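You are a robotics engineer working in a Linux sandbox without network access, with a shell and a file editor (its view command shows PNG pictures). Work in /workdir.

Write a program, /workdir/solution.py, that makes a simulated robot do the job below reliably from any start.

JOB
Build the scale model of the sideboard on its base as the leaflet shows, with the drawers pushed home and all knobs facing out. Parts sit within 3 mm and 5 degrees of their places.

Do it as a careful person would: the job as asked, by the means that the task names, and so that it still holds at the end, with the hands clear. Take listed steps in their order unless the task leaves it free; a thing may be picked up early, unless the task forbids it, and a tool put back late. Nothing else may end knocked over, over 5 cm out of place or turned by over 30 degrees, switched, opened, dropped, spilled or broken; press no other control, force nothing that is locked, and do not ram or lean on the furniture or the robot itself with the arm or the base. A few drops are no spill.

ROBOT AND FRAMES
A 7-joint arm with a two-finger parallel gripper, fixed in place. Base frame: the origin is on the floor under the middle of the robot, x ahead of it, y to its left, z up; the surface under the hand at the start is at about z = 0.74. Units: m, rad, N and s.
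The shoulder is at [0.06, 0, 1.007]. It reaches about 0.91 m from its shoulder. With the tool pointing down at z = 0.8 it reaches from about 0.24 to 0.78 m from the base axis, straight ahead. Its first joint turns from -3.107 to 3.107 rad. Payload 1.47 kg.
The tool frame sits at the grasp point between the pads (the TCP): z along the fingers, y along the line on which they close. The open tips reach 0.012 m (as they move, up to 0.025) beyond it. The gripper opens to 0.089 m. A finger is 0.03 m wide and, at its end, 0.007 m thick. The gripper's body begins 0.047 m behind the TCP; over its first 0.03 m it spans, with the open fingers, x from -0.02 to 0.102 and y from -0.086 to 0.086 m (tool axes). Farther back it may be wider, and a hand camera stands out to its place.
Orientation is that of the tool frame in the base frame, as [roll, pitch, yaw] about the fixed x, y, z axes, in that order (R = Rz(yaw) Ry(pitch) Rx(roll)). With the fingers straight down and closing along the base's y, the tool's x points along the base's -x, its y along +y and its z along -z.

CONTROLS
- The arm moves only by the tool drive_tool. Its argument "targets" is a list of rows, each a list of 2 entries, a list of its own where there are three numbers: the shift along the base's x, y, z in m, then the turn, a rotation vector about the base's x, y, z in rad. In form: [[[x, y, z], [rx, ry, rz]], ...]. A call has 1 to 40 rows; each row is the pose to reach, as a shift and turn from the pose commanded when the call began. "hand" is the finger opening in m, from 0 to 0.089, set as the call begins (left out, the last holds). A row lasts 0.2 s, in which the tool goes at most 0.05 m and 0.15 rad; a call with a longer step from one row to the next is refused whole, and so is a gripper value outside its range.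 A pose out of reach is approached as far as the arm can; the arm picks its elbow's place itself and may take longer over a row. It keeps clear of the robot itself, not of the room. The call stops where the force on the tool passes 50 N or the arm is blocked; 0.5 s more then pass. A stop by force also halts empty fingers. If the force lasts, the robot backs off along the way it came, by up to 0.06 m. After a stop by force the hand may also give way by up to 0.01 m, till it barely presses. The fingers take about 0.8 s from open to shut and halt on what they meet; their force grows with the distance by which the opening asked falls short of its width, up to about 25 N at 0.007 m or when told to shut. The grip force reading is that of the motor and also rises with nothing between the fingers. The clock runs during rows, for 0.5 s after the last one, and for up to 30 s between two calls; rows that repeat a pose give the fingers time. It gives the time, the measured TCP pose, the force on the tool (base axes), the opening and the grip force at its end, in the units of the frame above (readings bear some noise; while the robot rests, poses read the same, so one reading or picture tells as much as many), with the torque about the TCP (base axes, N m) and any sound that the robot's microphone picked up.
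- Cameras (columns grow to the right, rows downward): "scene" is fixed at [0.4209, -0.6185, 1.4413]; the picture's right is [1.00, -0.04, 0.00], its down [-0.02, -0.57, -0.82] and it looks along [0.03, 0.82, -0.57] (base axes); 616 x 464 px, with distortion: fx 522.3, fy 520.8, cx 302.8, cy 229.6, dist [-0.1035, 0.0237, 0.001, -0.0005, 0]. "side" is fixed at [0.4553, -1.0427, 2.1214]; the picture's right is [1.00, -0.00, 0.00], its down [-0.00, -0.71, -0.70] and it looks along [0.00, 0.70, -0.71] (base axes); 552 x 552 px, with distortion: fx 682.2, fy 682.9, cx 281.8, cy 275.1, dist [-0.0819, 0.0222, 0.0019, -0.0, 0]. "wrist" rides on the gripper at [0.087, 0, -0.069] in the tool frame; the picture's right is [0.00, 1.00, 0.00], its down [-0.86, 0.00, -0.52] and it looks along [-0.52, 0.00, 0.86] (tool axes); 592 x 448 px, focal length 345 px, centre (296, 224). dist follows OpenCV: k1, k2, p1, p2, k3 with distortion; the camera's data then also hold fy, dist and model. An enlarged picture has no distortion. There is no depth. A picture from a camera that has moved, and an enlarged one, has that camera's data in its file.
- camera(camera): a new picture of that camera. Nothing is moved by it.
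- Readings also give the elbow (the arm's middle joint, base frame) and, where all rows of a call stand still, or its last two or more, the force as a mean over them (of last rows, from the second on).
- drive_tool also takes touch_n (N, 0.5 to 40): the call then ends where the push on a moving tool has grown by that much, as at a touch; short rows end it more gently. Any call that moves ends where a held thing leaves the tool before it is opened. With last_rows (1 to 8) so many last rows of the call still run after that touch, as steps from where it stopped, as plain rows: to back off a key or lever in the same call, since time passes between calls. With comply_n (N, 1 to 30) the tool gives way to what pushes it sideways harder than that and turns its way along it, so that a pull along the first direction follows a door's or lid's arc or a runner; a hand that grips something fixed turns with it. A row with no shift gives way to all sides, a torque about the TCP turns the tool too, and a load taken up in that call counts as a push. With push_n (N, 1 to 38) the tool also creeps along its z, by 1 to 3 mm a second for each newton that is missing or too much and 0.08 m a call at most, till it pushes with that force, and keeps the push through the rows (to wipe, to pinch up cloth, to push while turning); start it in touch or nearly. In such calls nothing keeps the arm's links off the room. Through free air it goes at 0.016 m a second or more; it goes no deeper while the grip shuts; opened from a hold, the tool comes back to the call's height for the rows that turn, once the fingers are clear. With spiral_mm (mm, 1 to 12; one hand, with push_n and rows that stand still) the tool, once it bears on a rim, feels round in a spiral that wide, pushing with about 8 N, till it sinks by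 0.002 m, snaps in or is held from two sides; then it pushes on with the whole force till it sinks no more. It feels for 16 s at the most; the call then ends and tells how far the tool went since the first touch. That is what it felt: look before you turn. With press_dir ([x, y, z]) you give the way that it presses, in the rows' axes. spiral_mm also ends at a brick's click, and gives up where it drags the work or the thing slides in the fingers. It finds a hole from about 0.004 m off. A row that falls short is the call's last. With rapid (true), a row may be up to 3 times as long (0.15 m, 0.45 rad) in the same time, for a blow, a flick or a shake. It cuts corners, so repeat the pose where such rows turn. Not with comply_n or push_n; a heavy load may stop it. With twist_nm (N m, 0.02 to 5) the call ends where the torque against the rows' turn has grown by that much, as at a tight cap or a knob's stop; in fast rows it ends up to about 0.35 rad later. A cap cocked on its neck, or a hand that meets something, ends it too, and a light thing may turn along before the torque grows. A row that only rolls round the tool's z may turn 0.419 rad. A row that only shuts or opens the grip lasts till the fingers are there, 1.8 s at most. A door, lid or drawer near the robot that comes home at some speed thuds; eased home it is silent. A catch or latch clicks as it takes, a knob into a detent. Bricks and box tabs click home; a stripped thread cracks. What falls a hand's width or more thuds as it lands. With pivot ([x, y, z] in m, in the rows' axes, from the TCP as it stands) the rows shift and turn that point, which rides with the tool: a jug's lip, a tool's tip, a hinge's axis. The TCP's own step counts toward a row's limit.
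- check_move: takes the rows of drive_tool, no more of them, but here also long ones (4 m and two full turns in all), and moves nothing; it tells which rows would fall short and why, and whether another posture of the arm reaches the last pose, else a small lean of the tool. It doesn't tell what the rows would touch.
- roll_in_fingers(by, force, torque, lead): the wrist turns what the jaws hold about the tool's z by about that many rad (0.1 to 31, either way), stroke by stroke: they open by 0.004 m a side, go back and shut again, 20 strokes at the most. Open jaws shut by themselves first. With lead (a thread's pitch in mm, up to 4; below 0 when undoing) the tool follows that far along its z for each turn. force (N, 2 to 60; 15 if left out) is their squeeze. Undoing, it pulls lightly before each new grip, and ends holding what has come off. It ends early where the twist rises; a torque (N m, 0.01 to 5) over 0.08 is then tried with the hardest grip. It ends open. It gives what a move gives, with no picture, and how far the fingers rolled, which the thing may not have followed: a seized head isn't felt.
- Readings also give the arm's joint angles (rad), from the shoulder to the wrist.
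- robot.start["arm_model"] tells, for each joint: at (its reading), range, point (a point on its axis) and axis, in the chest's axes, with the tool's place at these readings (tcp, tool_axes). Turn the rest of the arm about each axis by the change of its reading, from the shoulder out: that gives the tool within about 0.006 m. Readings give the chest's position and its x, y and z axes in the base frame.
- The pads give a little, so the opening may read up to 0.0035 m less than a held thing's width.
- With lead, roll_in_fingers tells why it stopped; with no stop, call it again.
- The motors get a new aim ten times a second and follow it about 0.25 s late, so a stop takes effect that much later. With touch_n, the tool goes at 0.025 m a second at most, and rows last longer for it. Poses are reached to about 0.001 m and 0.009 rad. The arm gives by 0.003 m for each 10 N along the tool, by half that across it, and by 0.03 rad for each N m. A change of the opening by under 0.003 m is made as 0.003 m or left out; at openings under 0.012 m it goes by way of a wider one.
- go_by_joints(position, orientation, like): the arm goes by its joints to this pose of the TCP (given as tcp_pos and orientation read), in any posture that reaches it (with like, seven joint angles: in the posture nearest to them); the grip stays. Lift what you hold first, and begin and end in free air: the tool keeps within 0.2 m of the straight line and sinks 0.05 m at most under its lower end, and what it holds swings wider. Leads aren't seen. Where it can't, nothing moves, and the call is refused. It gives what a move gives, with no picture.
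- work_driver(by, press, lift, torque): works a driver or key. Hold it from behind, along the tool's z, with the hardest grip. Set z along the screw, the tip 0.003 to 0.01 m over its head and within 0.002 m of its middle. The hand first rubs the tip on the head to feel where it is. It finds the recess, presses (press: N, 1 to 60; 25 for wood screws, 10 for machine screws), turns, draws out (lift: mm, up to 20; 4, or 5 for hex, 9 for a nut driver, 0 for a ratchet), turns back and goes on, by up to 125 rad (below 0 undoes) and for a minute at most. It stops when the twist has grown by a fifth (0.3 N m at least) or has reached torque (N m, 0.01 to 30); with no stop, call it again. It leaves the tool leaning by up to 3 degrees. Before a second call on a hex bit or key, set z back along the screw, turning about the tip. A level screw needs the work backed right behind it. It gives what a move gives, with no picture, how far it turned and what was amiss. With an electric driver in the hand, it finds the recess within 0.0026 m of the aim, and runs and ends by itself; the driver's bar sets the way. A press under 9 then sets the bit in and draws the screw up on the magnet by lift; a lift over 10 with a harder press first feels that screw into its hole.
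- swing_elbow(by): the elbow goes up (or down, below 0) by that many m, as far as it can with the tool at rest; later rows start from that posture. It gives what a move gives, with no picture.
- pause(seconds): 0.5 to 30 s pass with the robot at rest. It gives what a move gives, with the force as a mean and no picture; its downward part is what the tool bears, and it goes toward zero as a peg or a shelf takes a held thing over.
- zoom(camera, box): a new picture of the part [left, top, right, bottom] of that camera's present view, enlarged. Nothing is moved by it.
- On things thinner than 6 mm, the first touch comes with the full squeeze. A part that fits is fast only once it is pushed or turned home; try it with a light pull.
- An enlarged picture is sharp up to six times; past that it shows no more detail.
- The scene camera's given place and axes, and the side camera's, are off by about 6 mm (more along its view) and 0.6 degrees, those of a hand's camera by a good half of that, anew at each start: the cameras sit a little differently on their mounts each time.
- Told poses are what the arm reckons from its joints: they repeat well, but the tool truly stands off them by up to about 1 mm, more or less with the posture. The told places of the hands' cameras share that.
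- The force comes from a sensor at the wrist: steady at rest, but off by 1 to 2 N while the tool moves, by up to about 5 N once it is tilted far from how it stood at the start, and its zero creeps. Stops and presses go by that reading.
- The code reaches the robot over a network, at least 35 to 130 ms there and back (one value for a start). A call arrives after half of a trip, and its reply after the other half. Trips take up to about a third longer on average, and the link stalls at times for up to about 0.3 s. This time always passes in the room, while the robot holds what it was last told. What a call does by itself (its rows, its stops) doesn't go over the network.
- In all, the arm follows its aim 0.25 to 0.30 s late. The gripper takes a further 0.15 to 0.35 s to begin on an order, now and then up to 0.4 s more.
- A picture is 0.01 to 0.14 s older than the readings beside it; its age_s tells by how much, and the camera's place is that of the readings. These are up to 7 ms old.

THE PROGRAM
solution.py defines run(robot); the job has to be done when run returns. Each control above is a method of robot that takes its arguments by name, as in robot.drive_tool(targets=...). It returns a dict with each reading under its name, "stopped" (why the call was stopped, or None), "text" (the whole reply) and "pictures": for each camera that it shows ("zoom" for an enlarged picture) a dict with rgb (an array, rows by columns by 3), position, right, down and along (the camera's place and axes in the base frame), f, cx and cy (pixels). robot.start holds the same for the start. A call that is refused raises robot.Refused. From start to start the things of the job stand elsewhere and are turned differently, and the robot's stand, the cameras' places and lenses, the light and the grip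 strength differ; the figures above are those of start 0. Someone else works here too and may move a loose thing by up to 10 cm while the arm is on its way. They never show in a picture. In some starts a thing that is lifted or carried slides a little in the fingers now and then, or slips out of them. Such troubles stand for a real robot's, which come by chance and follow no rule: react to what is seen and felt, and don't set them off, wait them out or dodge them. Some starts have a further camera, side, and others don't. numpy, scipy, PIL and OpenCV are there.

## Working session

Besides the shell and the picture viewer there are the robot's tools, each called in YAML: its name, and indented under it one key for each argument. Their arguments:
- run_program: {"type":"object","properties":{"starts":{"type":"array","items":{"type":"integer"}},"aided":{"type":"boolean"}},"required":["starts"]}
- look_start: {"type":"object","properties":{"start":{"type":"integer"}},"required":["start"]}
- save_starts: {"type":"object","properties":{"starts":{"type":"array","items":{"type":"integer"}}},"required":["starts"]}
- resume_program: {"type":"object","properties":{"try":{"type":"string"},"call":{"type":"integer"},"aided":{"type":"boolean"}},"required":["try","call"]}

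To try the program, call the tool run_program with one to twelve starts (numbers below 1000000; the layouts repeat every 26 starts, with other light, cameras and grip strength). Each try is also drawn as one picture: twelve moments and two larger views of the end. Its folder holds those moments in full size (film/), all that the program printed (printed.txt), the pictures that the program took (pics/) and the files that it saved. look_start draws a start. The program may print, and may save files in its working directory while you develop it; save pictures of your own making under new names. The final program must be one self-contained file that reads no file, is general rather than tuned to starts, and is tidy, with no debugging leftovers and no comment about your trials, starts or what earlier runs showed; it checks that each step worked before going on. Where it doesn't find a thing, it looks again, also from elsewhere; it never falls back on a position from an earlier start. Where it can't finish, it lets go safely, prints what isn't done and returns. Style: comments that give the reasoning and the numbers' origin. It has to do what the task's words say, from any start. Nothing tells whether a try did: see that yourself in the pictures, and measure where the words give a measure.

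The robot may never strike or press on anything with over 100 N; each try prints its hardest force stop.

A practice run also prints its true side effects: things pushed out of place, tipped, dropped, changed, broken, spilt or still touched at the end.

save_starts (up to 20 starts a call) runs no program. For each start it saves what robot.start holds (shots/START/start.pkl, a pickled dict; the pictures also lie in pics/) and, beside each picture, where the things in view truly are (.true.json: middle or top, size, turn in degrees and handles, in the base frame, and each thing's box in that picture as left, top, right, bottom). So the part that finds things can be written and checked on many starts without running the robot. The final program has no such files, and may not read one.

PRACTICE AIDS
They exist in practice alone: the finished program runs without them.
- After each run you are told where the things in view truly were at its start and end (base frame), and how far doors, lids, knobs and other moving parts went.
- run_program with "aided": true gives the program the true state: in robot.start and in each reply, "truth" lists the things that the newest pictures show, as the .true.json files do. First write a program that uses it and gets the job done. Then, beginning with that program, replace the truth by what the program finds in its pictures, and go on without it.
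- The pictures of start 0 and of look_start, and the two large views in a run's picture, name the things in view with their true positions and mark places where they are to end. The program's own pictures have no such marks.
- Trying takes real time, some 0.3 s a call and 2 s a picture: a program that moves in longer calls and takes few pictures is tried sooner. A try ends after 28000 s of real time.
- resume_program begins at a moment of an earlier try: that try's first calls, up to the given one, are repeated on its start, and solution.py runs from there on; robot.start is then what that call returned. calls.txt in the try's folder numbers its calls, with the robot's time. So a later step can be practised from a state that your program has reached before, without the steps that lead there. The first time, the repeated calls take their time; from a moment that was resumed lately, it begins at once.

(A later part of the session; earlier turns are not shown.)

```bash
cd /workdir && ls && wc -l src/*.py && cat src/a_geom.py src/b_vision.py
```

```text
build.sh
dev
log.txt
mont.py
pics
runs
shots
solution.py
src
start0
v
  244 src/a_geom.py
  298 src/b_vision.py
  257 src/c_arm.py
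  128 src/d_kit.py
  244 src/e_bench.py
  349 src/f_job.py
 1520 total
"""Builds the scale model of the sideboard as its leaflet shows.

Every part is known as a set of boxes. A part is located by laying the edges of those boxes
over the edges in the hand camera's pictures: where it lies, again just before the fingers
close, in the hand over its place, and once more when it has been let go. The same boxes keep
the hand clear of everything on the bench. Parts go in by touch, and the depth that they reach
tells whether they are seated.

Lengths are in mm and poses are 4 x 4 matrices; metres appear only in the calls to the robot.
The model's frame stands on the middle of its base: x to the right as seen from the front,
y to the back, z up. The front is the side that faces the robot, as the leaflet does.
"""
import itertools

import cv2
import numpy as np
from scipy.spatial import cKDTree
from scipy.spatial.transform import Rotation

TABLE = 740.0
X, Y, Z = np.eye(3)


class Trouble(Exception):
    """A step did not work out; the message says which and how."""


# ---------------------------------------------------------------------------- poses

def pose(shift=(0, 0, 0), turn=(0, 0, 0)):
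    """A pose from a shift and a rotation vector."""
    result = np.eye(4)
    result[:3, :3] = Rotation.from_rotvec(turn).as_matrix()
    result[:3, 3] = shift
    return result


def spin(axis, degrees):
    return pose(turn=np.radians(degrees) * np.asarray(axis, float))


def inverse(frame):
    return np.linalg.inv(frame)


def apply(frame, points):
    return np.asarray(points, float) @ frame[:3, :3].T + frame[:3, 3]


def shifted(frame, shift):
    """The pose moved along the robot's axes."""
    return pose(shift) @ frame


def turn_of(frame):
    return Rotation.from_matrix(frame[:3, :3]).as_rotvec()


def angle_between(first, second):
    return np.degrees(np.linalg.norm(turn_of(first @ inverse(second))))


def distance(first, second):
    return np.linalg.norm(first[:3, 3] - second[:3, 3])


def heading(vector):
    return np.degrees(np.arctan2(vector[1], vector[0]))


def wrapped(degrees):
    return (degrees + 180.0) % 360.0 - 180.0


# ---------------------------------------------------------------------------- shapes

def block(x, y, z, chamfer=0.2, upright_chamfer=None):
    """A box; each extent is a width about zero or a pair of limits.

    Edges that are not chamfered are rounded by about 0.2 mm. A chamfer of None marks a box
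    that only stands in for a round thing and has no edges to look for.
    """
    limits = np.array([sorted(e) if np.ndim(e) else (-e / 2, e / 2) for e in (x, y, z)], float)
    return limits[:, 0], limits[:, 1], chamfer, chamfer if upright_chamfer is None else upright_chamfer


class Solids:
    """Boxes somewhere in the room, as things that hide others or stand in the way."""

    def __init__(self, axes=(), centres=(), halves=()):
        self.axes = np.reshape(axes, (-1, 3, 3))
        self.centres = np.reshape(centres, (-1, 3))
        self.halves = np.reshape(halves, (-1, 3))

    @classmethod
    def of(cls, blocks):
        low, high = (np.array([b[k] for b in blocks]) for k in (0, 1))
        return cls([np.eye(3)] * len(low), (low + high) / 2, (high - low) / 2)

    def __add__(self, other):
        return Solids(np.r_[self.axes, other.axes], np.r_[self.centres, other.centres],
                      np.r_[self.halves, other.halves])

    def at(self, frame):
        return Solids(frame[:3, :3] @ self.axes, apply(frame, self.centres), self.halves)

    def grown(self, margin):
        return Solids(self.axes, self.centres, self.halves + margin)

    def corners(self):
        signs = np.array(list(itertools.product((-1, 1), repeat=3)))
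        return self.centres[:, None] + np.einsum("mij,mkj->mki", self.axes, self.halves[:, None] * signs)

    def span(self, direction):
        """The least and the greatest coordinate along a direction."""
        along = self.corners() @ direction
        return along.min(), along.max()

    def local(self, points):
        """The points in the frame of each box, by box and point."""
        return (points[None] - self.centres[:, None]) @ self.axes

    def contain(self, points):
        return (np.abs(self.local(points)) <= self.halves[:, None]).all(2).any(0)

    def hide(self, points, eyes):
        """For each point, whether a box cuts the line from it to the eye."""
        start = self.local(points)
        way = self.local(np.atleast_2d(eyes)) - start
        way[np.abs(way) < 1e-9] = 1e-9
        first, second = ((s * self.halves[:, None] - start) / way for s in (-1, 1))
        enter, leave = np.minimum(first, second).max(2), np.maximum(first, second).min(2)
        return ((enter < leave) & (leave > 0) & (enter < 1)).any(0)

    def gap(self, other, enough=60.0):
        """The least gap between the two sets, from their separating axes; below 0 they overlap."""
        between = other.centres[None] - self.centres[:, None]
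        radii = np.linalg.norm(self.halves, axis=1)[:, None] + np.linalg.norm(other.halves, axis=1)
        i, j = np.nonzero(np.linalg.norm(between, axis=2) - radii < enough)
        if not len(i):
            return enough
        mine, theirs = self.axes[i].transpose(0, 2, 1), other.axes[j].transpose(0, 2, 1)
        crossed = np.cross(mine[:, :, None], theirs[:, None]).reshape(-1, 9, 3)
        length = np.linalg.norm(crossed, axis=2, keepdims=True)
        crossed = np.where(length > 1e-3, crossed / np.maximum(length, 1e-3), mine[:, :1])
        axes = np.concatenate([mine, theirs, crossed], axis=1)
        apart = (np.abs(axes @ between[i, j, :, None]) - np.abs(axes @ self.axes[i]) @ self.halves[i, :, None]
                 - np.abs(axes @ other.axes[j]) @ other.halves[j, :, None])
        return min(enough, apart.max(1).min())


class Shape:
    """A rigid thing made of boxes, with points spread along its outer edges.

    Holes are sunk into it and marks are painted on it; both only add edges.
    """

    def __init__(self, blocks, holes=(), marks=(), spacing=3.0):
        self.solids = Solids.of(blocks)
        filled, hollow = Solids.of([*blocks, *marks]), Solids.of(holes)
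        quadrants = np.array(list(itertools.product((-1, 1), repeat=2)))
        found = {}
        for low, high, *chamfers in [*blocks, *holes, *marks]:
            for axis in range(3 if chamfers[0] is not None else 0):
                across = np.delete(np.eye(3), axis, axis=0)
                length, chamfer = high[axis] - low[axis], chamfers[axis == 2]
                count = max(2, round(length / spacing))
                for quadrant in quadrants if length > 0.5 else ():
                    points = np.tile(np.where(quadrant @ across > 0, high, low), (count, 1))
                    points[:, axis] = low[axis] + chamfer + (length - 2 * chamfer) * (np.arange(count) + 0.5) / count
                    # An outer edge has wood in just one of the four quadrants round it.
                    probes = points + 0.1 * (quadrants @ across)[:, None]
                    wood = np.array([filled.contain(p) & ~hollow.contain(p) for p in probes])
                    for k in np.flatnonzero(wood.sum(0) == 1):
                        normals = -quadrants[wood[:, k].argmax()][:, None] * across
                        found[tuple(points[k].round(1))] = (points[k], np.eye(3)[axis], normals, chamfer, length)
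        self.points, self.tangents, self.normals, self.chamfers, lengths = map(np.array, zip(*found.values()))
        # Short edges fix what long ones leave free, so they must not be outvoted.
        self.weights = np.minimum(1.0, np.sqrt(12.0 / lengths))

    @classmethod
    def joined(cls, members):
        """Several shapes, each with its pose, to be fitted as one."""
        whole = cls.__new__(cls)
        whole.solids = sum((shape.solids.at(frame) for shape, frame in members), Solids())
        whole.points = np.concatenate([apply(frame, shape.points) for shape, frame in members])
        whole.tangents = np.concatenate([shape.tangents @ frame[:3, :3].T for shape, frame in members])
        whole.normals = np.concatenate([shape.normals @ frame[:3, :3].T for shape, frame in members])
        whole.chamfers = np.concatenate([shape.chamfers for shape, _ in members])
        whole.weights = np.concatenate([shape.weights for shape, _ in members])
        return whole


class Thing:
    """A shape at a pose in the robot's frame."""

    def __init__(self, shape, frame):
        self.shape, self.frame = shape, frame

    def solids(self):
        return self.shape.solids.at(self.frame)


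def solids_of(things):
    return sum((thing.solids() for thing in things), Solids())


# ---------------------------------------------------------------------------- the hand

# The camera's nominal mount in the tool frame: columns are its right, down and along.
MOUNT = pose((86.7, 0, -69.3), (0, -np.arcsin(0.517), 0)) @ spin(Z, 90)


def tip_reach(opening):
    """How far the tips lie beyond the TCP: the fingers swing on 55 mm links (fitted by touch)."""
    return np.sqrt(55.0 ** 2 - (opening / 2 - 10) ** 2) - 30.0


def fingers(opening):
    """Pads, their backing, knuckles and links in the tool frame, from pictures of the hand."""
    tip, blocks = tip_reach(opening), []
    for side in (-1, 1):
        for width, thickness, near, far in ((30, 7, 0, 38), (17, 13, 7, 50), (26, 20, 36, 55), (24, 36, 46, 60),
                                            (24, min(50, 86.5 - opening / 2), 58, 110)):
            blocks.append(block(width, (side * opening / 2, side * (opening / 2 + thickness)), (tip - far, tip - near)))
    return Solids.of(blocks)


# Palm, gripper with wrist, and the camera on its bracket.
HAND_BODY = Solids.of([block(46, 100, (-85, -47)), block((-60, 45), 100, (-290, -85)), block((45, 112), 50, (-140, -47))])


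def hand(opening):
    return fingers(opening) + HAND_BODY


def touching(tool, way, opening, solids):
    """The tool, moved along the way to where its fingers, coming from afar, first touch the solids."""
    tool = shifted(tool, -150 * way)
    for _ in range(80):
        tool = shifted(tool, way * max(0.0, fingers(opening).at(tool).gap(solids)))
    return tool


# ---------------------------------------------------------------------------- pictures

def edge_field(image):
    """Edge direction (as a doubled angle) times a strength that saturates at 1.

    Gradients count relative to the brightness, so that shade and exposure matter little. Steps
    under about 3 % a pixel, such as wood grain and noise, stay weak.
    """
    image = cv2.GaussianBlur(image, (0, 0), 0.7)
    scale = 8 * (image.mean(2, keepdims=True) + 40)
    gx, gy = cv2.Sobel(image, cv2.CV_32F, 1, 0) / scale, cv2.Sobel(image, cv2.CV_32F, 0, 1) / scale
    xx, yy, xy = (gx * gx).mean(2), (gy * gy).mean(2), (gx * gy).mean(2)
    field = np.dstack([xx - yy, 2 * xy]) / (xx + yy + 0.03 ** 2)[..., None]
    return cv2.GaussianBlur(field.astype(np.float32), (0, 0), 0.6)


def doubled(normals):
    return np.stack([normals[..., 0] ** 2 - normals[..., 1] ** 2, 2 * normals[..., 0] * normals[..., 1]], axis=-1)


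def told_camera(picture):
    frame = np.eye(4)
    frame[:3, :3] = Rotation.from_matrix(np.c_[picture["right"], picture["down"], picture["along"]]).as_matrix()
    frame[:3, 3] = 1000 * np.asarray(picture["position"])
    return frame


class Lens:
    """How the camera really sits, as a correction to its told pose; shared by all views."""

    def __init__(self):
        self.offset = np.eye(4)


class View:
    """One picture; robot holds the parts of the robot that may be in its way."""

    def __init__(self, picture, lens, robot=Solids()):
        self.image = picture["rgb"].astype(np.float32)
        self.size = np.array(self.image.shape[1::-1])
        self.focal, self.centre = picture["f"], np.array([picture["cx"], picture["cy"]])
        self.told, self.lens, self.robot = told_camera(picture), lens, robot

    @property
    def camera(self):
        return self.told @ self.lens.offset

    def pixels(self, seen):
        """Array coordinates of points that are given in the camera's frame."""
        return seen[..., :2] / np.maximum(seen[..., 2:], 1.0) * self.focal + self.centre - 0.5

    def shows(self, points, blockers):
        seen = apply(inverse(self.camera), points)
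        pixels = self.pixels(seen)
        shown = (seen[:, 2] > 10) & (pixels > 3).all(1) & (pixels < self.size - 4).all(1)
        shown[shown] = ~(blockers + self.robot).hide(points[shown], self.camera[:3, 3])
        return shown

    def colours(self, points):
        where = self.pixels(apply(inverse(self.camera), points)).astype(np.float32)
        return cv2.remap(self.image, where[None], None, cv2.INTER_LINEAR)[0]

    def edges(self, shape, frame, blockers):
        """The shape's edge points that show: their places on it, normals in the picture, weights."""
        to_camera = inverse(self.camera) @ frame
        towards = inverse(to_camera)[:3, 3] - shape.points
        towards /= np.linalg.norm(towards, axis=1, keepdims=True)
        facing = np.einsum("nkj,nj->nk", shape.normals, towards)
        use = (facing.max(1) > 0.03) & (np.abs((towards * shape.tangents).sum(1)) < 0.985)
        outside = shape.points + 0.25 * shape.normals.sum(1)
        use[use] = self.shows(apply(frame, outside[use]), blockers + shape.solids.at(frame))
        normals, facing = shape.normals[use], facing[use]
        # A chamfer has two edges. The one that shows best is the outline, or else the one
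        # beside the face that looks up less, since the light comes from above.
        lit = normals @ frame[2, :3]
        outline = facing.min(1) < 0
        darker = np.where(np.abs(lit[:, 0] - lit[:, 1]) > 0.3, lit.argmin(1), facing.argmin(1))
        on_face = np.where(outline, np.where(facing.sum(1) > 0, facing.argmin(1), facing.argmax(1)), darker)
        points = shape.points[use] - shape.chamfers[use, None] * normals[np.arange(len(normals)), 1 - on_face]
        along = self.pixels(apply(to_camera, points + shape.tangents[use])) - self.pixels(apply(to_camera, points))
        along /= np.linalg.norm(along, axis=1, keepdims=True) + 1e-9
        return points, along[:, ::-1] * (1, -1), shape.weights[use]

    def crossings(self, seen, normals, reach):
        """The four strongest picture edges within reach (mm) of each point, along its normal."""
        pixels = self.pixels(seen)
        span = max(reach * self.focal / np.median(seen[:, 2]), 3.0)
        step = max(span / 12, 0.5)
        offsets = step * np.arange(-round(span / step) - 2, round(span / step) + 3)
        image = cv2.GaussianBlur(self.image, (0, 0), max(0.6, 0.7 * step))
        line = pixels[:, None] + offsets[:, None] * normals[:, None]
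        sideways = max(1.5, step) * (normals[:, ::-1] * (1, -1))[:, None]
        profile = sum(cv2.remap(image, (line + k * sideways).astype(np.float32), None, cv2.INTER_LINEAR,
                                borderMode=cv2.BORDER_REPLICATE) for k in (-1, 0, 1)) / 3
        slope = np.sqrt(((profile[:, 2:] - profile[:, :-2]) ** 2).mean(2)) * max(1.0, 1 / step)
        before, here, after = slope[:, :-2], slope[:, 1:-1], slope[:, 2:]
        strength = np.where((here > before) & (here >= after), here / (profile[:, 2:-2].mean(2) + 40), 0)
        vertex = offsets[2:-2] + step * 0.5 * (before - after) / np.minimum(before - 2 * here + after, -1e-6)
        best = np.argsort(-strength, axis=1)[:, :4]
        strength = np.take_along_axis(strength, best, 1)
        strength = np.where(strength > 0.03, strength ** 2 / (strength ** 2 + 0.08 ** 2), 0)
        return (pixels * normals).sum(1, keepdims=True) + np.take_along_axis(vertex, best, 1), strength

    def plan(self, ground, size, height):
        """The picture laid out on a level plane; ground maps the plan's pixels to the robot's x, y."""
        columns, rows = np.meshgrid(np.arange(size[0]), np.arange(size[1]))
        points = np.dstack([np.dstack([columns, rows, np.ones_like(rows)]) @ ground.T, np.full(rows.shape, height)])
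        where = self.pixels(apply(inverse(self.camera), points)).astype(np.float32)
        free = np.ones(self.image.shape[:2], np.uint8)
        for corners in self.robot.grown(3.0).corners():
            seen = apply(inverse(self.camera), corners)
            if seen[:, 2].min() > 10:
                cv2.fillConvexPoly(free, cv2.convexHull(self.pixels(seen).astype(np.int32)), 0)
        valid = cv2.erode(cv2.remap(free, where, None, cv2.INTER_NEAREST), np.ones((5, 5)))
        return cv2.remap(self.image, where, None, cv2.INTER_LINEAR), valid


class Camera:
    """One of the cameras. The fixed ones distort, except in enlarged pictures, so they always enlarge."""

    def __init__(self, robot, name):
        self.robot, self.name, self.lens = robot, name, Lens()
        self.whole = View(robot.start["pictures"][name], self.lens)

    def picture(self, frame, points, margin):
        """A picture from the told pose, enlarged as far as it holds the points with a margin (mm)."""
        whole = self.whole
        low, high = np.zeros(2), whole.size
        seen = apply(inverse(frame @ self.lens.offset), np.reshape(points, (-1, 3)))
        seen = seen[seen[:, 2] > 20]
        if len(seen):
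            pixels, rim = whole.pixels(seen), margin * whole.focal / seen[:, 2:]
            low, high = np.clip([(pixels - rim).min(0), (pixels + rim).max(0)], 0, whole.size)
        zoom = np.clip((whole.size / np.maximum(high - low, 1)).min(), 1.0, 6.0)
        if zoom < 1.1 and self.name == "wrist":
            return self.robot.camera(camera=self.name)["pictures"][self.name]
        half = whole.size / max(zoom, 1.1) / 2
        middle = np.clip((low + high) / 2, half, whole.size - half)
        box = np.r_[middle - half, middle + half].round().astype(int).tolist()
        return self.robot.zoom(camera=self.name, box=box)["pictures"]["zoom"]


# ---------------------------------------------------------------------------- fitting shapes

class Fit:
    """A fitted pose; score is the share of the shown edges that the pictures bear out."""

    def __init__(self, frame, score=0.0, shown=0.0):
        self.frame, self.score, self.shown = frame, score, shown

    @property
    def evidence(self):
        """Borne edges count for the fit and missed ones against it; chance bears out up to half."""
        return self.shown * (self.score - 0.55)


def leeway(x, y, z, about_x, about_y, about_z):
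    """Spreads of a pose in mm and degrees, as a vector in mm and radians."""
    return np.r_[x, y, z, np.radians([about_x, about_y, about_z])]


def refine(views, shape, start, spread, blockers, pivot=None, reaches=(2.0, 1.0, 0.6), calibrate=False):
    """Moves the shape until its edges lie on those in the pictures.

    spread is how far it may be from start, along and about the axes of pivot (the robot's axes
    at the shape's origin by default). With calibrate, the camera's seat is fitted as well.
    """
    pivot = pose(start[:3, 3]) if pivot is None else pivot
    seat = leeway(5, 5, 5, 0.6, 0.6, 0.6) if calibrate else np.full(6, 1e-6)
    prior = np.diag(1 / np.r_[spread, seat] ** 2)
    lens, first_seat = views[0].lens, views[0].lens.offset
    change, frame = np.zeros(12), start
    for reach in reaches:
        found = []
        for view in views:
            points, normals, weights = view.edges(shape, frame, blockers)
            if len(points) > 3:
                seen = apply(inverse(view.camera) @ frame, points)
                found.append((view, points, normals, weights, *view.crossings(seen, normals, reach)))
        if not found:
            return Fit(start)
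        for width in reach * np.array([0.6, 0.5, 0.4, 0.3, 0.25]):
            normal, right, borne, shown = prior.copy(), -prior @ change, 0.0, 0.0
            for view, points, normals, weights, places, strengths in found:
                seen = apply(inverse(view.camera) @ frame, points)
                pixel = seen[:, 2:] / view.focal
                misses = (places - (view.pixels(seen) * normals).sum(1, keepdims=True)) * pixel
                trust = strengths / (1 + (misses / np.maximum(width, 0.7 * pixel)) ** 2) ** 2
                pick = np.arange(len(points)), trust.argmax(1)
                # Errors along one edge are alike, so each point is given a generous 0.3 mm.
                weight = weights * trust[pick] / (0.3 ** 2 + pixel[:, 0] ** 2)
                slope = np.c_[normals, -(normals * seen[:, :2]).sum(1) / seen[:, 2]]
                turned = slope @ (inverse(view.camera) @ pivot)[:3, :3]
                lever = apply(inverse(pivot) @ frame, points) - change[:3]
                rows = np.c_[turned, np.cross(lever, turned), -slope, -np.cross(seen, slope)]
                normal += rows.T @ (weight[:, None] * rows)
                right += rows.T @ (weight * misses[pick])
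                hit = (np.abs(misses) < np.maximum(0.4, pixel)) * np.minimum(1.0, 2 * strengths)
                borne, shown = borne + weights @ hit.max(1), shown + weights.sum()
            change += np.linalg.solve(normal, right)
            frame = pivot @ pose(change[:3], change[3:6]) @ inverse(pivot) @ start
            if calibrate:
                lens.offset = first_seat @ pose(change[6:9], change[9:])
    return Fit(frame, borne / shown, shown)


def search(views, shape, start, spans, blockers, pivot=None, step=1.0, keep=3):
    """Tries a grid of poses within spans of start (as in refine) and gives the best distinct ones."""
    pivot = pose(start[:3, 3]) if pivot is None else pivot
    to_pivot = inverse(pivot) @ start
    seen = [(view, *view.edges(shape, start, blockers)) for view in views]
    seen = [entry for entry in seen if len(entry[1]) > 3]
    if not seen:
        return []
    lever = np.linalg.norm(apply(to_pivot, np.concatenate([entry[1] for entry in seen])), axis=1)
    steps = np.r_[[step] * 3, [1.5 * step / np.percentile(lever, 85)] * 3]
    grids = [s * np.arange(-int(span / s), int(span / s) + 1) for span, s in zip(spans, steps)]
    shifts = np.array(list(itertools.product(*grids[:3])))
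    turns = np.array(list(itertools.product(*grids[3:])))
    scores = np.zeros((len(turns), len(shifts)))
    for view, *edges in seen:
        points, normals, weights = (column[::len(edges[0]) // 250 + 1] for column in edges)
        to_camera = inverse(view.camera) @ pivot
        points = apply(to_pivot, points)
        shrink = min(1.0, 1.3 / step * np.median(apply(to_camera, points)[:, 2]) / view.focal)
        field = edge_field(cv2.resize(view.image, None, fx=shrink, fy=shrink, interpolation=cv2.INTER_AREA))
        wanted = doubled(normals) * weights[:, None]
        for k, turn in enumerate(turns):
            moved = apply(to_camera @ pose(turn=turn), points) + (shifts @ to_camera[:3, :3].T)[:, None]
            where = ((view.pixels(moved) + 0.5) * shrink - 0.5).astype(np.float32)
            scores[k] += np.einsum("snk,nk->s", cv2.remap(field, where, None, cv2.INTER_LINEAR), wanted)
    best = []
    for index in np.argsort(-scores, axis=None)[:300]:
        change = np.r_[shifts[index % len(shifts)], turns[index // len(shifts)]]
        if len(best) < keep and all(np.abs((change - other) / steps).max() > 2.5 for other in best):
            best.append(change)
    return [pivot @ pose(change[:3], change[3:]) @ to_pivot for change in best]


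def locate(views, shape, start, spans, spread, blockers, pivot=None, step=1.0):
    """Search, then refine; gives the fit that the pictures bear out best."""
    guesses = search(views, shape, start, spans, blockers, pivot, step)
    fits = [refine(views, shape, guess, spread, blockers, pivot, (2 * step, 1.0, 0.6)) for guess in guesses]
    return max(fits, key=lambda fit: fit.score, default=Fit(start))


class Plan:
    """A rectangle of the bench in which shapes are looked for at any place and heading."""

    PIXEL = 2.0

    def __init__(self, views, frame, xs, ys):
        self.views, self.frame, self.fields = views, frame, {}
        self.size = (int((xs[1] - xs[0]) / self.PIXEL), int((ys[1] - ys[0]) / self.PIXEL))
        self.ground = np.c_[self.PIXEL * frame[:2, :2], apply(frame, (xs[0], ys[0], 0))[:2]]

    def field(self, height):
        """Edges at this height agree between the views; those at other heights smear out."""
        if height not in self.fields:
            plans = [view.plan(self.ground, self.size, height) for view in self.views]
            total = sum(edge_field(image) * valid[..., None] for image, valid in plans)
            count = np.maximum(sum(valid for _, valid in plans), 1)[..., None]
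            self.fields[height] = cv2.GaussianBlur((total / count).astype(np.float32), (0, 0), 0.8)
        return self.fields[height]

    def candidates(self, shape, rest, count, headings=360):
        """The likeliest poses of the shape when it rests as in rest, by the edges of its top faces."""
        points, tangents = apply(rest, shape.points), shape.tangents @ rest[:3, :3].T
        above = apply(rest, shape.points + 0.25 * shape.normals.sum(1))
        top = ((shape.normals @ rest[2, :3]).max(1) > 0.4) & (np.abs(tangents[:, 2]) < 0.2)
        top &= ~shape.solids.at(rest).hide(above, above + 500 * Z) & (points[:, 2] > TABLE + 2)
        levels = []
        while top.any() and len(levels) < 2:
            level = max((top & (np.abs(points[:, 2] - z) < 5.5) for z in np.unique(points[top, 2].round())), key=np.sum)
            if not levels or level.sum() > 0.3 * levels[0].sum():
                levels.append(level)
            top &= ~level
        radius = np.linalg.norm(points[:, :2], axis=1).max()
        half = int(radius / self.PIXEL) + 2
        best, best_heading = np.full(self.size[::-1], -1.0), np.zeros(self.size[::-1])
        for angle in np.linspace(0, headings, int(np.radians(headings) * radius / 4.0), endpoint=False):
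            turn, score = spin(Z, angle)[:2, :2], 0.0
            for level in levels:
                kernel = np.zeros((2 * half + 1, 2 * half + 1, 2), np.float32)
                cells = np.round(points[level, :2] @ turn.T / self.PIXEL).astype(int) + half
                np.add.at(kernel, (cells[:, 1], cells[:, 0]), -doubled(tangents[level, :2] @ turn.T))
                field = self.field(round(np.median(points[level, 2])))
                score = score + sum(cv2.filter2D(field[..., k], -1, kernel[..., k], borderType=cv2.BORDER_CONSTANT)
                                    for k in (0, 1))
            best_heading[score > best] = angle
            best = np.maximum(best, score)
        peaks = np.argwhere((best == cv2.dilate(best, np.ones((7, 7)))) & (best > 0))
        peaks = sorted(peaks, key=lambda peak: -best[tuple(peak)])[:count]
        offset = heading(self.frame[:3, 0])
        return [pose((*self.ground @ (column, row, 1), 0)) @ spin(Z, offset + best_heading[row, column]) @ rest
                for row, column in peaks]
```

```bash
cd /workdir && cat src/c_arm.py src/d_kit.py
```

```text
# ---------------------------------------------------------------------------- the arm

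class Kinematics:
    """The arm's joints, from the model that the robot gives at the start."""

    def __init__(self, start):
        model, chest = start["arm_model"], np.eye(4)
        chest[:3, :3] = np.transpose(start["chest axes"])
        chest[:3, 3] = 1000 * np.array(start["chest position"])
        self.zero, self.limits = np.array(model["at"]), np.array(model["range"])
        self.points = apply(chest, 1000 * np.array(model["point"]))
        self.axes = np.array(model["axis"]) @ chest[:3, :3].T
        self.axes /= np.linalg.norm(self.axes, axis=1, keepdims=True)
        self.tool = chest @ pose(1000 * np.array(model["tcp"]),
                                 Rotation.from_matrix(np.transpose(model["tool_axes"])).as_rotvec())
        self.shoulder = self.points[1]
        # The sixth joint can be as far from the shoulder as the straight arm is long. It lies
        # behind the TCP and off the tool's axis, on the side that the last joint turns it to.
        self.length = np.linalg.norm(self.points[3] - self.shoulder) + np.linalg.norm(self.points[5] - self.points[3])
        wrist = apply(inverse(self.tool), self.points[5])
        self.behind, self.aside = -wrist[2], np.hypot(*wrist[:2])

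    def spare_reach(self, tool):
        """How much further the arm could stretch with the tool at this pose."""
        shoulder = apply(inverse(tool), self.shoulder)
        return self.length - np.hypot(np.hypot(*shoulder[:2]) - self.aside, shoulder[2] + self.behind)

    def within_reach(self, tool):
        """The pose, drawn in towards the robot as far as is needed to reach it."""
        inward = (self.shoulder - tool[:3, 3]) * (1, 1, 0)
        for share in np.arange(0, 0.6, 0.004):
            if self.spare_reach(shifted(tool, share * inward)) > 3:
                break
        return shifted(tool, share * inward)

    def forward(self, angles):
        turns = Rotation.from_rotvec(self.axes * (angles - self.zero)[:, None]).as_matrix()
        frame, link, points, axes = np.eye(4), np.eye(4), [], []
        for point, axis, turn in zip(self.points, self.axes, turns):
            points.append(apply(frame, point))
            axes.append(frame[:3, :3] @ axis)
            link[:3, :3], link[:3, 3] = turn, point - turn @ point
            frame = frame @ link
        return frame @ self.tool, np.array(points), np.array(axes)

    def polar(self, tool):
        """Bearing and radius about the first joint, height, then the tool's roll and lean.

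        A roll of 0 has the camera on the far side. The last joint follows the roll, and cannot
        pass through 180 degrees, where the camera faces the robot.
        """
        out = tool[:3, 3] - self.shoulder
        relative = spin(Z, -heading(out)) @ tool @ spin(X, 180)
        lean = np.cross(Z, relative[:3, 2])
        lean *= np.arccos(np.clip(relative[2, 2], -1, 1)) / (np.linalg.norm(lean) + 1e-12)
        roll = heading((pose(turn=-lean) @ relative)[:3, 0])
        return np.array([heading(out), np.hypot(*out[:2]), tool[2, 3], roll, *np.degrees(lean[:2])])

    def from_polar(self, polar):
        bearing, radius, height, roll, *lean = polar
        return (pose((*self.shoulder[:2], height)) @ spin(Z, bearing) @ pose((radius, 0, 0), np.radians([*lean, 0]))
                @ spin(Z, roll) @ spin(X, 180))

    def posture(self, tool):
        """Joint angles for the pose with the elbow straight up, or None."""
        if self.spare_reach(tool) < 2:
            return None
        bearing, _, _, roll, *_ = self.polar(tool)
        angles, free = np.array([np.radians(bearing), 0.2, 0, 1.5, 0, 1.3, -np.radians(roll)]), [0, 1, 3, 4, 5, 6]
        for _ in range(40):
            reached, points, axes = self.forward(angles)
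            # A radian is weighed as 300 mm, about the length of the hand.
            error = np.r_[tool[:3, 3] - reached[:3, 3], 300 * turn_of(tool @ inverse(reached))]
            if np.linalg.norm(error) < 0.3:
                inside = (angles > self.limits[:, 0] + 0.05) & (angles < self.limits[:, 1] - 0.05)
                return angles if inside.all() else None
            slope = np.r_[np.cross(axes, reached[:3, 3] - points).T, 300 * axes.T][:, free]
            step = slope.T @ np.linalg.solve(slope @ slope.T + 25 * np.eye(6), error)
            angles[free] += step * min(1.0, 0.5 / np.abs(step).max())
        return None

    def strain(self, tool):
        """0 for an easy pose; it grows near the limits of reach and roll and with a straight wrist."""
        angles = self.posture(tool)
        if angles is None or abs(angles[6]) > 2.85:
            return np.inf
        return (max(0.0, 1 - self.spare_reach(tool) / 15) + 2 * max(0.0, abs(angles[6]) - 2.3)
                + 8 * max(0.0, 0.35 - angles[5]) + max(0.0, abs(angles[4]) - 1.2))


class Arm:
    """Moves the hand and takes its pictures.

    Poses are kept in the frame that the camera's told pose implies: that reading has no noise,
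    while the TCP's reading has a small steady offset from it and some noise.
    """

    def __init__(self, robot):
        self.robot, self.joints, self.camera = robot, Kinematics(robot.start), Camera(robot, "wrist")
        self.bias, self.pictures = np.zeros(3), 0
        self.read(robot.start)
        self.anchor(robot.start["pictures"]["wrist"])

    def read(self, reply):
        self.reading = pose(1000 * np.array(reply["tcp_pos"]), Rotation.from_euler("xyz", reply["orientation"]).as_rotvec())
        self.at = shifted(self.reading, self.bias)
        self.opening = 1000 * reply["gripper_width"]
        self.angles = np.array(reply["joint angles"])
        self.force, self.moment = np.array(reply["contact_force"]), np.array(reply["moment"])

    def anchor(self, picture):
        """Takes the pose at which the picture was taken as the one that the next rows start from."""
        self.at = self.aim = told_camera(picture) @ inverse(MOUNT)
        self.pictures += 1
        self.bias += ((self.at - self.reading)[:3, 3] - self.bias) / min(self.pictures, 8)

    def look(self, points=()):
        """A view of the hand camera, enlarged to the points."""
        picture = self.camera.picture(self.at @ MOUNT, points, 12.0)
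        self.anchor(picture)
        return View(picture, self.camera.lens, fingers(self.opening).grown(0.7).at(self.at))

    def solids(self):
        """The hand, and the links as bars 130 mm thick: what the arm hides from the fixed cameras."""
        points = self.joints.forward(self.angles)[1]
        whole = hand(self.opening).at(self.at)
        for start, end in itertools.pairwise([points[1] - 300 * Z, points[1], points[3], points[5]]):
            axes = np.linalg.qr(np.c_[end - start, X, Y])[0]
            whole += Solids(axes, (start + end) / 2, (np.linalg.norm(end - start) / 2 + 50, 65, 65))
        return whole

    def follow(self, path, **options):
        """Drives through the poses; gives the reason if the robot stops on the way."""
        path = list(path)
        while path:
            rows = []
            # A call has 40 rows at most, and a rotation vector is only clear below half a turn.
            while path and len(rows) < 40 and angle_between(path[0], self.aim) < 170:
                last = path.pop(0)
                rows.append([((last[:3, 3] - self.aim[:3, 3]) / 1000).tolist(), turn_of(last @ inverse(self.aim)).tolist()])
            reply = self.robot.drive_tool(targets=rows, **options)
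            self.read(reply)
            if reply["stopped"]:
                self.aim = self.at
                return reply["stopped"]
            self.aim = last
        return None

    def line(self, goal, step=45.0, start=None):
        """Rows along a straight line, within the limits of 50 mm and 0.15 rad a row."""
        start = self.aim if start is None else start
        turn = turn_of(goal @ inverse(start))
        count = int(np.ceil(max(distance(goal, start) / step, np.linalg.norm(turn) / 0.14, 1)))
        return [pose(start[:3, 3] + share * (goal - start)[:3, 3], share * turn) @ pose(turn=turn_of(start))
                for share in np.arange(1, count + 1) / count]

    def go(self, goal, step=45.0, **options):
        """A straight move; the repeated last row lets the arm, which follows late, come to rest."""
        return self.follow(self.line(goal, step) + [goal], **options)

    def feel(self, goal, force=5.0):
        """A straight move that ends at a touch; gives how far short of the goal it ended.

        A stop takes effect 0.25 s late, so the first and last 9 mm, where touches are due, go at
        7.5 mm/s. 5 N is well above the sensor's error of 2 N and too little to shift a held part.
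        """
        way = goal[:3, 3] - self.aim[:3, 3]
        way /= np.linalg.norm(way)
        rows = self.line(goal, 1.5)
        rows = rows[:6] + rows[6:-6][2::3] + rows[6:][-6:]
        if not self.follow(rows + [goal], touch_n=force):
            return 0.0
        left = max(0.0, (goal - self.at)[:3, 3] @ way)
        self.aim = shifted(goal, -left * way)
        return left

    def grip(self, opening):
        self.follow([self.aim], hand=min(opening, 89.0) / 1000)

    def unfold(self):
        """Rises, then goes by the joints into the posture with the elbow up and the camera on the far side."""
        bearing = self.joints.polar(self.aim)[0]
        self.go(self.joints.within_reach(shifted(self.aim, max(0.0, TABLE + 420 - self.aim[2, 3]) * Z)))
        for limit, radius in itertools.product((70, 35, 0), (520, 440)):
            goal = self.joints.from_polar([np.clip(bearing, -limit, limit), radius, TABLE + 460, 0, 0, 0])
            try:
                self.read(self.robot.go_by_joints(
                    position=(goal[:3, 3] / 1000).tolist(), like=self.joints.posture(goal).tolist(),
                    orientation=Rotation.from_matrix(goal[:3, :3]).as_euler("xyz").tolist()))
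            except self.robot.Refused:
                continue
            self.aim = self.at
            return

    def routes(self, goal):
        """Ways to the goal: up, round the first joint and down; the low and direct ones first."""
        first, last = self.joints.polar(self.aim), self.joints.polar(goal)
        for rise, radius in sorted(itertools.product(range(0, 330, 20), (2000, 520, 400)),
                                   key=lambda way: way[0] + 60 * (way[1] < 2000) + 30 * (way[1] < 500)):
            corners = [first]
            for end, inward in ((first, False), (first, True), (last, True), (last, False)):
                corner = end.copy()
                corner[2] = max(first[2], last[2]) + rise
                corner[1] = min(end[1], radius) if inward else end[1]
                corners.append(corner)
            corners.append(last)
            path = [self.aim]
            for start, end in zip(corners, corners[1:]):
                change = np.abs(end - start)
                length = np.linalg.norm([np.radians(change[0]) * max(start[1], end[1]), change[1], change[2]])
                turn = abs((end - start)[0] + (end - start)[3]) + np.hypot(*change[4:])
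                count = int(np.ceil(max(length / 42, turn / 7.5) - 0.01))
                for k in range(1, count + 1):
                    between = self.joints.within_reach(self.joints.from_polar(start + (end - start) * k / count))
                    path += self.line(between, 48.0, path[-1])
                # A repeated row keeps the arm, which follows late, from cutting the corner.
                path += path[-1:] * (count > 0)
            yield path + self.line(goal, 48.0, path[-1])

    def travel(self, goal, obstacles, load=Solids(), opening=None):
        """Goes to the goal through free air, with the load (in the tool frame) clear of everything."""
        body = hand(self.opening) + load
        options = {}
        if opening is not None:
            body, options = body + fingers(opening), {"hand": min(opening, 89.0) / 1000}
        ends = [(end, body.at(end).gap(obstacles)) for end in (self.aim, goal)]

        def clear(tool):
            # 20 mm covers tracking and the obstacles' uncertainty; less will do right over the ends.
            needed = min([20.0] + [gap - 1.5 + 0.5 * np.linalg.norm((tool - end)[:2, 3]) for end, gap in ends])
            return body.at(tool).gap(obstacles, 25.0) > needed

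        for path in self.routes(goal):
            if all(clear(tool) for start, end in zip(path, path[1:]) for tool in self.line(end, 22.0, start)):
                stopped = self.follow(path[1:], **options)
                if stopped:
                    raise Trouble(f"the arm stopped on its way: {stopped}")
                return
        raise Trouble("there is no free way for the hand")

    def view_pose(self, point, away, obstacles, rolls=(0, 45, -45, 90, -90, 135, -135), slants=(0, 15, 31, -15, -30)):
        """An easy pose from which the camera sees the point, from as straight above as can be."""
        options = []
        for (rank, slant), (order, roll) in itertools.product(enumerate(slants), enumerate(rolls)):
            upright = spin(Z, heading(point - self.joints.shoulder) + roll) @ spin(X, 180)
            tool = upright @ spin(Y, np.degrees(np.arcsin(-MOUNT[0, 2])) - slant)
            tool = shifted(tool, point - apply(tool @ MOUNT, (0, 0, away)))
            options.append((0.3 * rank + 0.05 * order, tool))
        best, best_cost = None, np.inf
        for cost, tool in sorted(options, key=lambda option: option[0]):
            if cost < best_cost and hand(89.0).at(tool).gap(obstacles) > 20:
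                cost += self.joints.strain(tool)
                if cost < best_cost:
                    best, best_cost = tool, cost
        return best


# ---------------------------------------------------------------------------- the kit
# Sizes were measured in rectified close-ups of the hand camera. Each part has the model's
# axes, as it stands in the model, and its origin in the middle of its main body.

class Handle:
    """Where a part can be pinched: a box whose faces across the given axis meet the pads.

    The tips go down to the box's lower side. gap is what the fingers open by, on each side.
    """

    def __init__(self, box, axis, gap, cost=0.0, rolls=(0,)):
        self.centre, self.halves = (box[0] + box[1]) / 2, (box[1] - box[0]) / 2
        self.axis, self.width = axis, 2 * self.halves @ axis
        self.opening, self.cost, self.rolls = min(self.width + 2 * gap, 89.0), cost, rolls


class Kind:
    """A sort of part. alike lists the axes about which half a turn leaves it the same."""

    def __init__(self, name, shape, alike, handles):
        self.name, self.shape, self.handles = name, shape, handles
        self.alike = [np.eye(4)] + [spin(axis, 180) for axis in alike]
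        self.lying = [np.eye(4)]

    def nearest(self, frame, other):
        """The pose, among those that look the same as frame, that is turned least from other."""
        return min((frame @ turn for turn in self.alike), key=lambda turned: angle_between(turned, other))


def wall_kind(name, sides):
    """An upright, 10 x 80 x 90 with 7 mm tenons; grooves and a shelf ledge on the given sides."""
    blocks = [block(10, 65, 90), block((-1.7 if -1 in sides else -5, 1.7), 75, 90)]
    blocks += [block((5 * s, 9 * s), 64, (-7, -3), 0.4) for s in sides]
    for end in (-1, 1):
        blocks += [block(10, (37.5 * end, 40 * end), 90), block(6, (14 * end, 28 * end), 104, 1.2, 0.2)]
        blocks += [block((5 * s, 9 * s), (29 * end, 32 * end), (-3, 0), 0.4) for s in sides]
    return Kind(name, Shape(blocks), [Z] * (len(sides) - 1), [Handle(block(10, 0, (23, 45)), X, 7)])


def shelf_kind(name, length):
    # On the tray the tips pass below the shelf, and there is room to lean the fingers.
    handles = [Handle(block((x, x), 56, 14), Y, 6, 1.5 * (x != 0), (0, -12, 12)) for x in (0, 18 - length / 2, length / 2 - 18)]
    return Kind(name, Shape([block(length, 56, 6, 0.8)]), (X, Y, Z), handles)


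def board_kind(name, length):
    handles = [Handle(block(0, 4, (28.5 * s, 44.5 * s)), Y, 6, 0, (0, -4, 4)) for s in (-1, 1)]
    return Kind(name, Shape([block(length, 4, 89, 0.8)]), (X, Y, Z), handles)


END, DIVIDER = wall_kind("end", (1,)), wall_kind("divider", (-1, 1))
WIDE_SHELF, NARROW_SHELF = shelf_kind("wide shelf", 91), shelf_kind("narrow shelf", 61)
WIDE_BOARD, NARROW_BOARD = board_kind("wide backboard", 98), board_kind("narrow backboard", 68)
# A door is taken beside its knob; it has five dark slats on both faces.
DOOR = Kind("door", Shape([block(98, 4, 89, 0.8), block(7.5, (-10, -4), (34.5, 40.5))],
                          marks=[block((x - 3.8, x + 3.8), 4.3, 62, 0.0) for x in range(-30, 31, 15)]), (),
            [Handle(block((x, x), 4, (28.5, 44.5)), Y, 6, 0, (0, -4, 4)) for x in (-23, 23)])
# Only the front, above the knob, can be held while a drawer goes in. The other handles fetch it.
DRAWER = Kind("drawer", Shape([block(61, (-36, -31), 41, 0.6), block(9.5, (-46, -36), 9.5, None),
                               block((-29, -26), (-31, 36), (-20.5, 15.5)), block((26, 29), (-31, 36), (-20.5, 15.5)),
                               block(52, (33, 36), (-20.5, 15.5)), block(52, (-31, 33), (-20.5, -17.5))]), (),
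              [Handle(block(0, (-36, -31), (8.5, 20.5)), Y, 6), Handle(block(58, (12, 12), (-10, 15.5)), X, 8, 0.5),
               Handle(block((-29, -26), 0, (0, 15.5)), X, 7, 1), Handle(block((26, 29), 0, (0, 15.5)), X, 7, 1),
               Handle(block(0, (33, 36), (0, 15.5)), Y, 7, 1)])
# No finger fits between the two planks, so the second one is held by its upper 4 mm only.
PLANK = Kind("top plank", Shape([block(370, 41.6, 11)]), (Z,),
             [Handle(block(0, 41.6, (-4, 5.5)), Y, 6), Handle(block(0, 41.6, (1.5, 5.5)), Y, 6, 1)])

WALL_X = np.array([-174.0, -72.0, 0.0, 72.0, 174.0])
BAY_X = (WALL_X[1:] + WALL_X[:-1]) / 2
BASE_TOP = TABLE + 32.0
BASE = Shape([block(364, 80, (-11, 0)), block(320, 106, (-32, -17), None)],
             [block((x - 3.25, x + 3.25), (13.75 * s, 28.25 * s), (-8, 0)) for x in WALL_X for s in (-1, 1)])


class Place:
    """Where a part of a kind belongs, and the straight way on which it gets there.

    stroke is the length of that way from where the part first could touch the model. A part
    may be let go short of home by one of the given lengths, to be pushed the rest of the way.
    """

    def __init__(self, kind, frame, way, stroke, shorts=(0.0,), holder=None):
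        self.kind, self.frame, self.way, self.stroke, self.shorts, self.holder = kind, frame, way, stroke, shorts, holder
        # A drawer is carried above its floor, by about half of its 2 mm of room under the ledges.
        self.lift = 1.2 * Z * (abs(way @ Z) < 0.5)

    def at(self, frame):
        return Place(self.kind, frame @ self.frame, frame[:3, :3] @ self.way, self.stroke, self.shorts)


# The leaflet's steps 2 to 8; the base of step 1 is already on its jig. Walls sink by their
# 7 mm tenons, shelves rest on ledges 42 mm up, and the backboards stop the drawers.
BAY_KINDS = list(zip(BAY_X, (WIDE_SHELF, NARROW_SHELF, NARROW_SHELF, WIDE_SHELF),
                     (WIDE_BOARD, NARROW_BOARD, NARROW_BOARD, WIDE_BOARD)))
STEPS = [
    [Place(END, pose((WALL_X[k], 0, 45)) @ spin(Z, turn), -Z, 7) for k, turn in ((4, 180), (0, 0))],
    [Place(DIVIDER, pose((x, 0, 45)), -Z, 7) for x in WALL_X[3:0:-1]],
    [Place(shelf, pose((x, 0, 45)), -Z, 48) for x, shelf, _ in BAY_KINDS],
    [Place(board, pose((x, 35, 44.5)), -Z, 90) for x, _, board in BAY_KINDS],
    [Place(DRAWER, pose((BAY_X[k], -3, z + 20.5)), Y, 73, (0, 12)) for k, z in ((1, 0), (2, 0), (1, 48))],
    [Place(DOOR, pose((BAY_X[k], -35, 44.5)), -Z, 90) for k in (0, 3)],
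    [Place(PLANK, pose((0, y, 95.5)), -Z, 7, (0, 4.7)) for y in (21, -21)],
]


class Holder:
    """A rack or tray with its origin on the bench top; each spot may hold one of its kinds."""

    def __init__(self, name, blocks, spots, kinds, outlines):
        self.name, self.shape, self.kinds = name, Shape(blocks, spacing=5.0), kinds
        self.spots = [pose(spot) for spot in spots]
        self.members = [(self.shape, np.eye(4)), *zip(outlines, self.spots)]
        self.full = Shape.joined(self.members)


# Parts stand 8 mm above the bench in the racks' slots; the shelves lie on two rails.
WALL_RACK = Holder("rack of uprights", [block(222, 100, (0, 24.5))], [(46 * k, 0, 60) for k in range(-2, 3)],
                   [END] * 2 + [DIVIDER] * 3, [Shape([block(10, 80, 90)], spacing=5.0)] * 5)
BOARD_RACK = Holder("rack of boards", [block(116, 218, (0, 25))], [(0, 38 * k - 95, 52.5) for k in range(6)],
                    [DOOR, NARROW_BOARD, WIDE_BOARD] * 2,
                    [Shape([block(length, 4, 89, 0.8)], spacing=5.0) for length in (98, 98, 68, 68, 98, 98)])
TRAY = Holder("tray", [block(208, 132, (0, 4), None), block(210, (-66, -30), (4, 18)), block(210, (30, 66), (4, 18))],
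              [(x, y, 21) for x in (-47, 62) for y in (-48, 48)], [WIDE_SHELF, NARROW_SHELF] * 2,
              [WIDE_SHELF.shape] * 2 + [NARROW_SHELF.shape] * 2)
# The leaflet leans back by 30 degrees from its lower edge; the second box is its prop.
LEAFLET = Shape.joined([(Shape([block(422, (0, 3), (2, 304))], spacing=8.0), spin(X, -30))])
LEAFLET.solids += Solids.of([block(422, (60, 170), (0, 100))])
```

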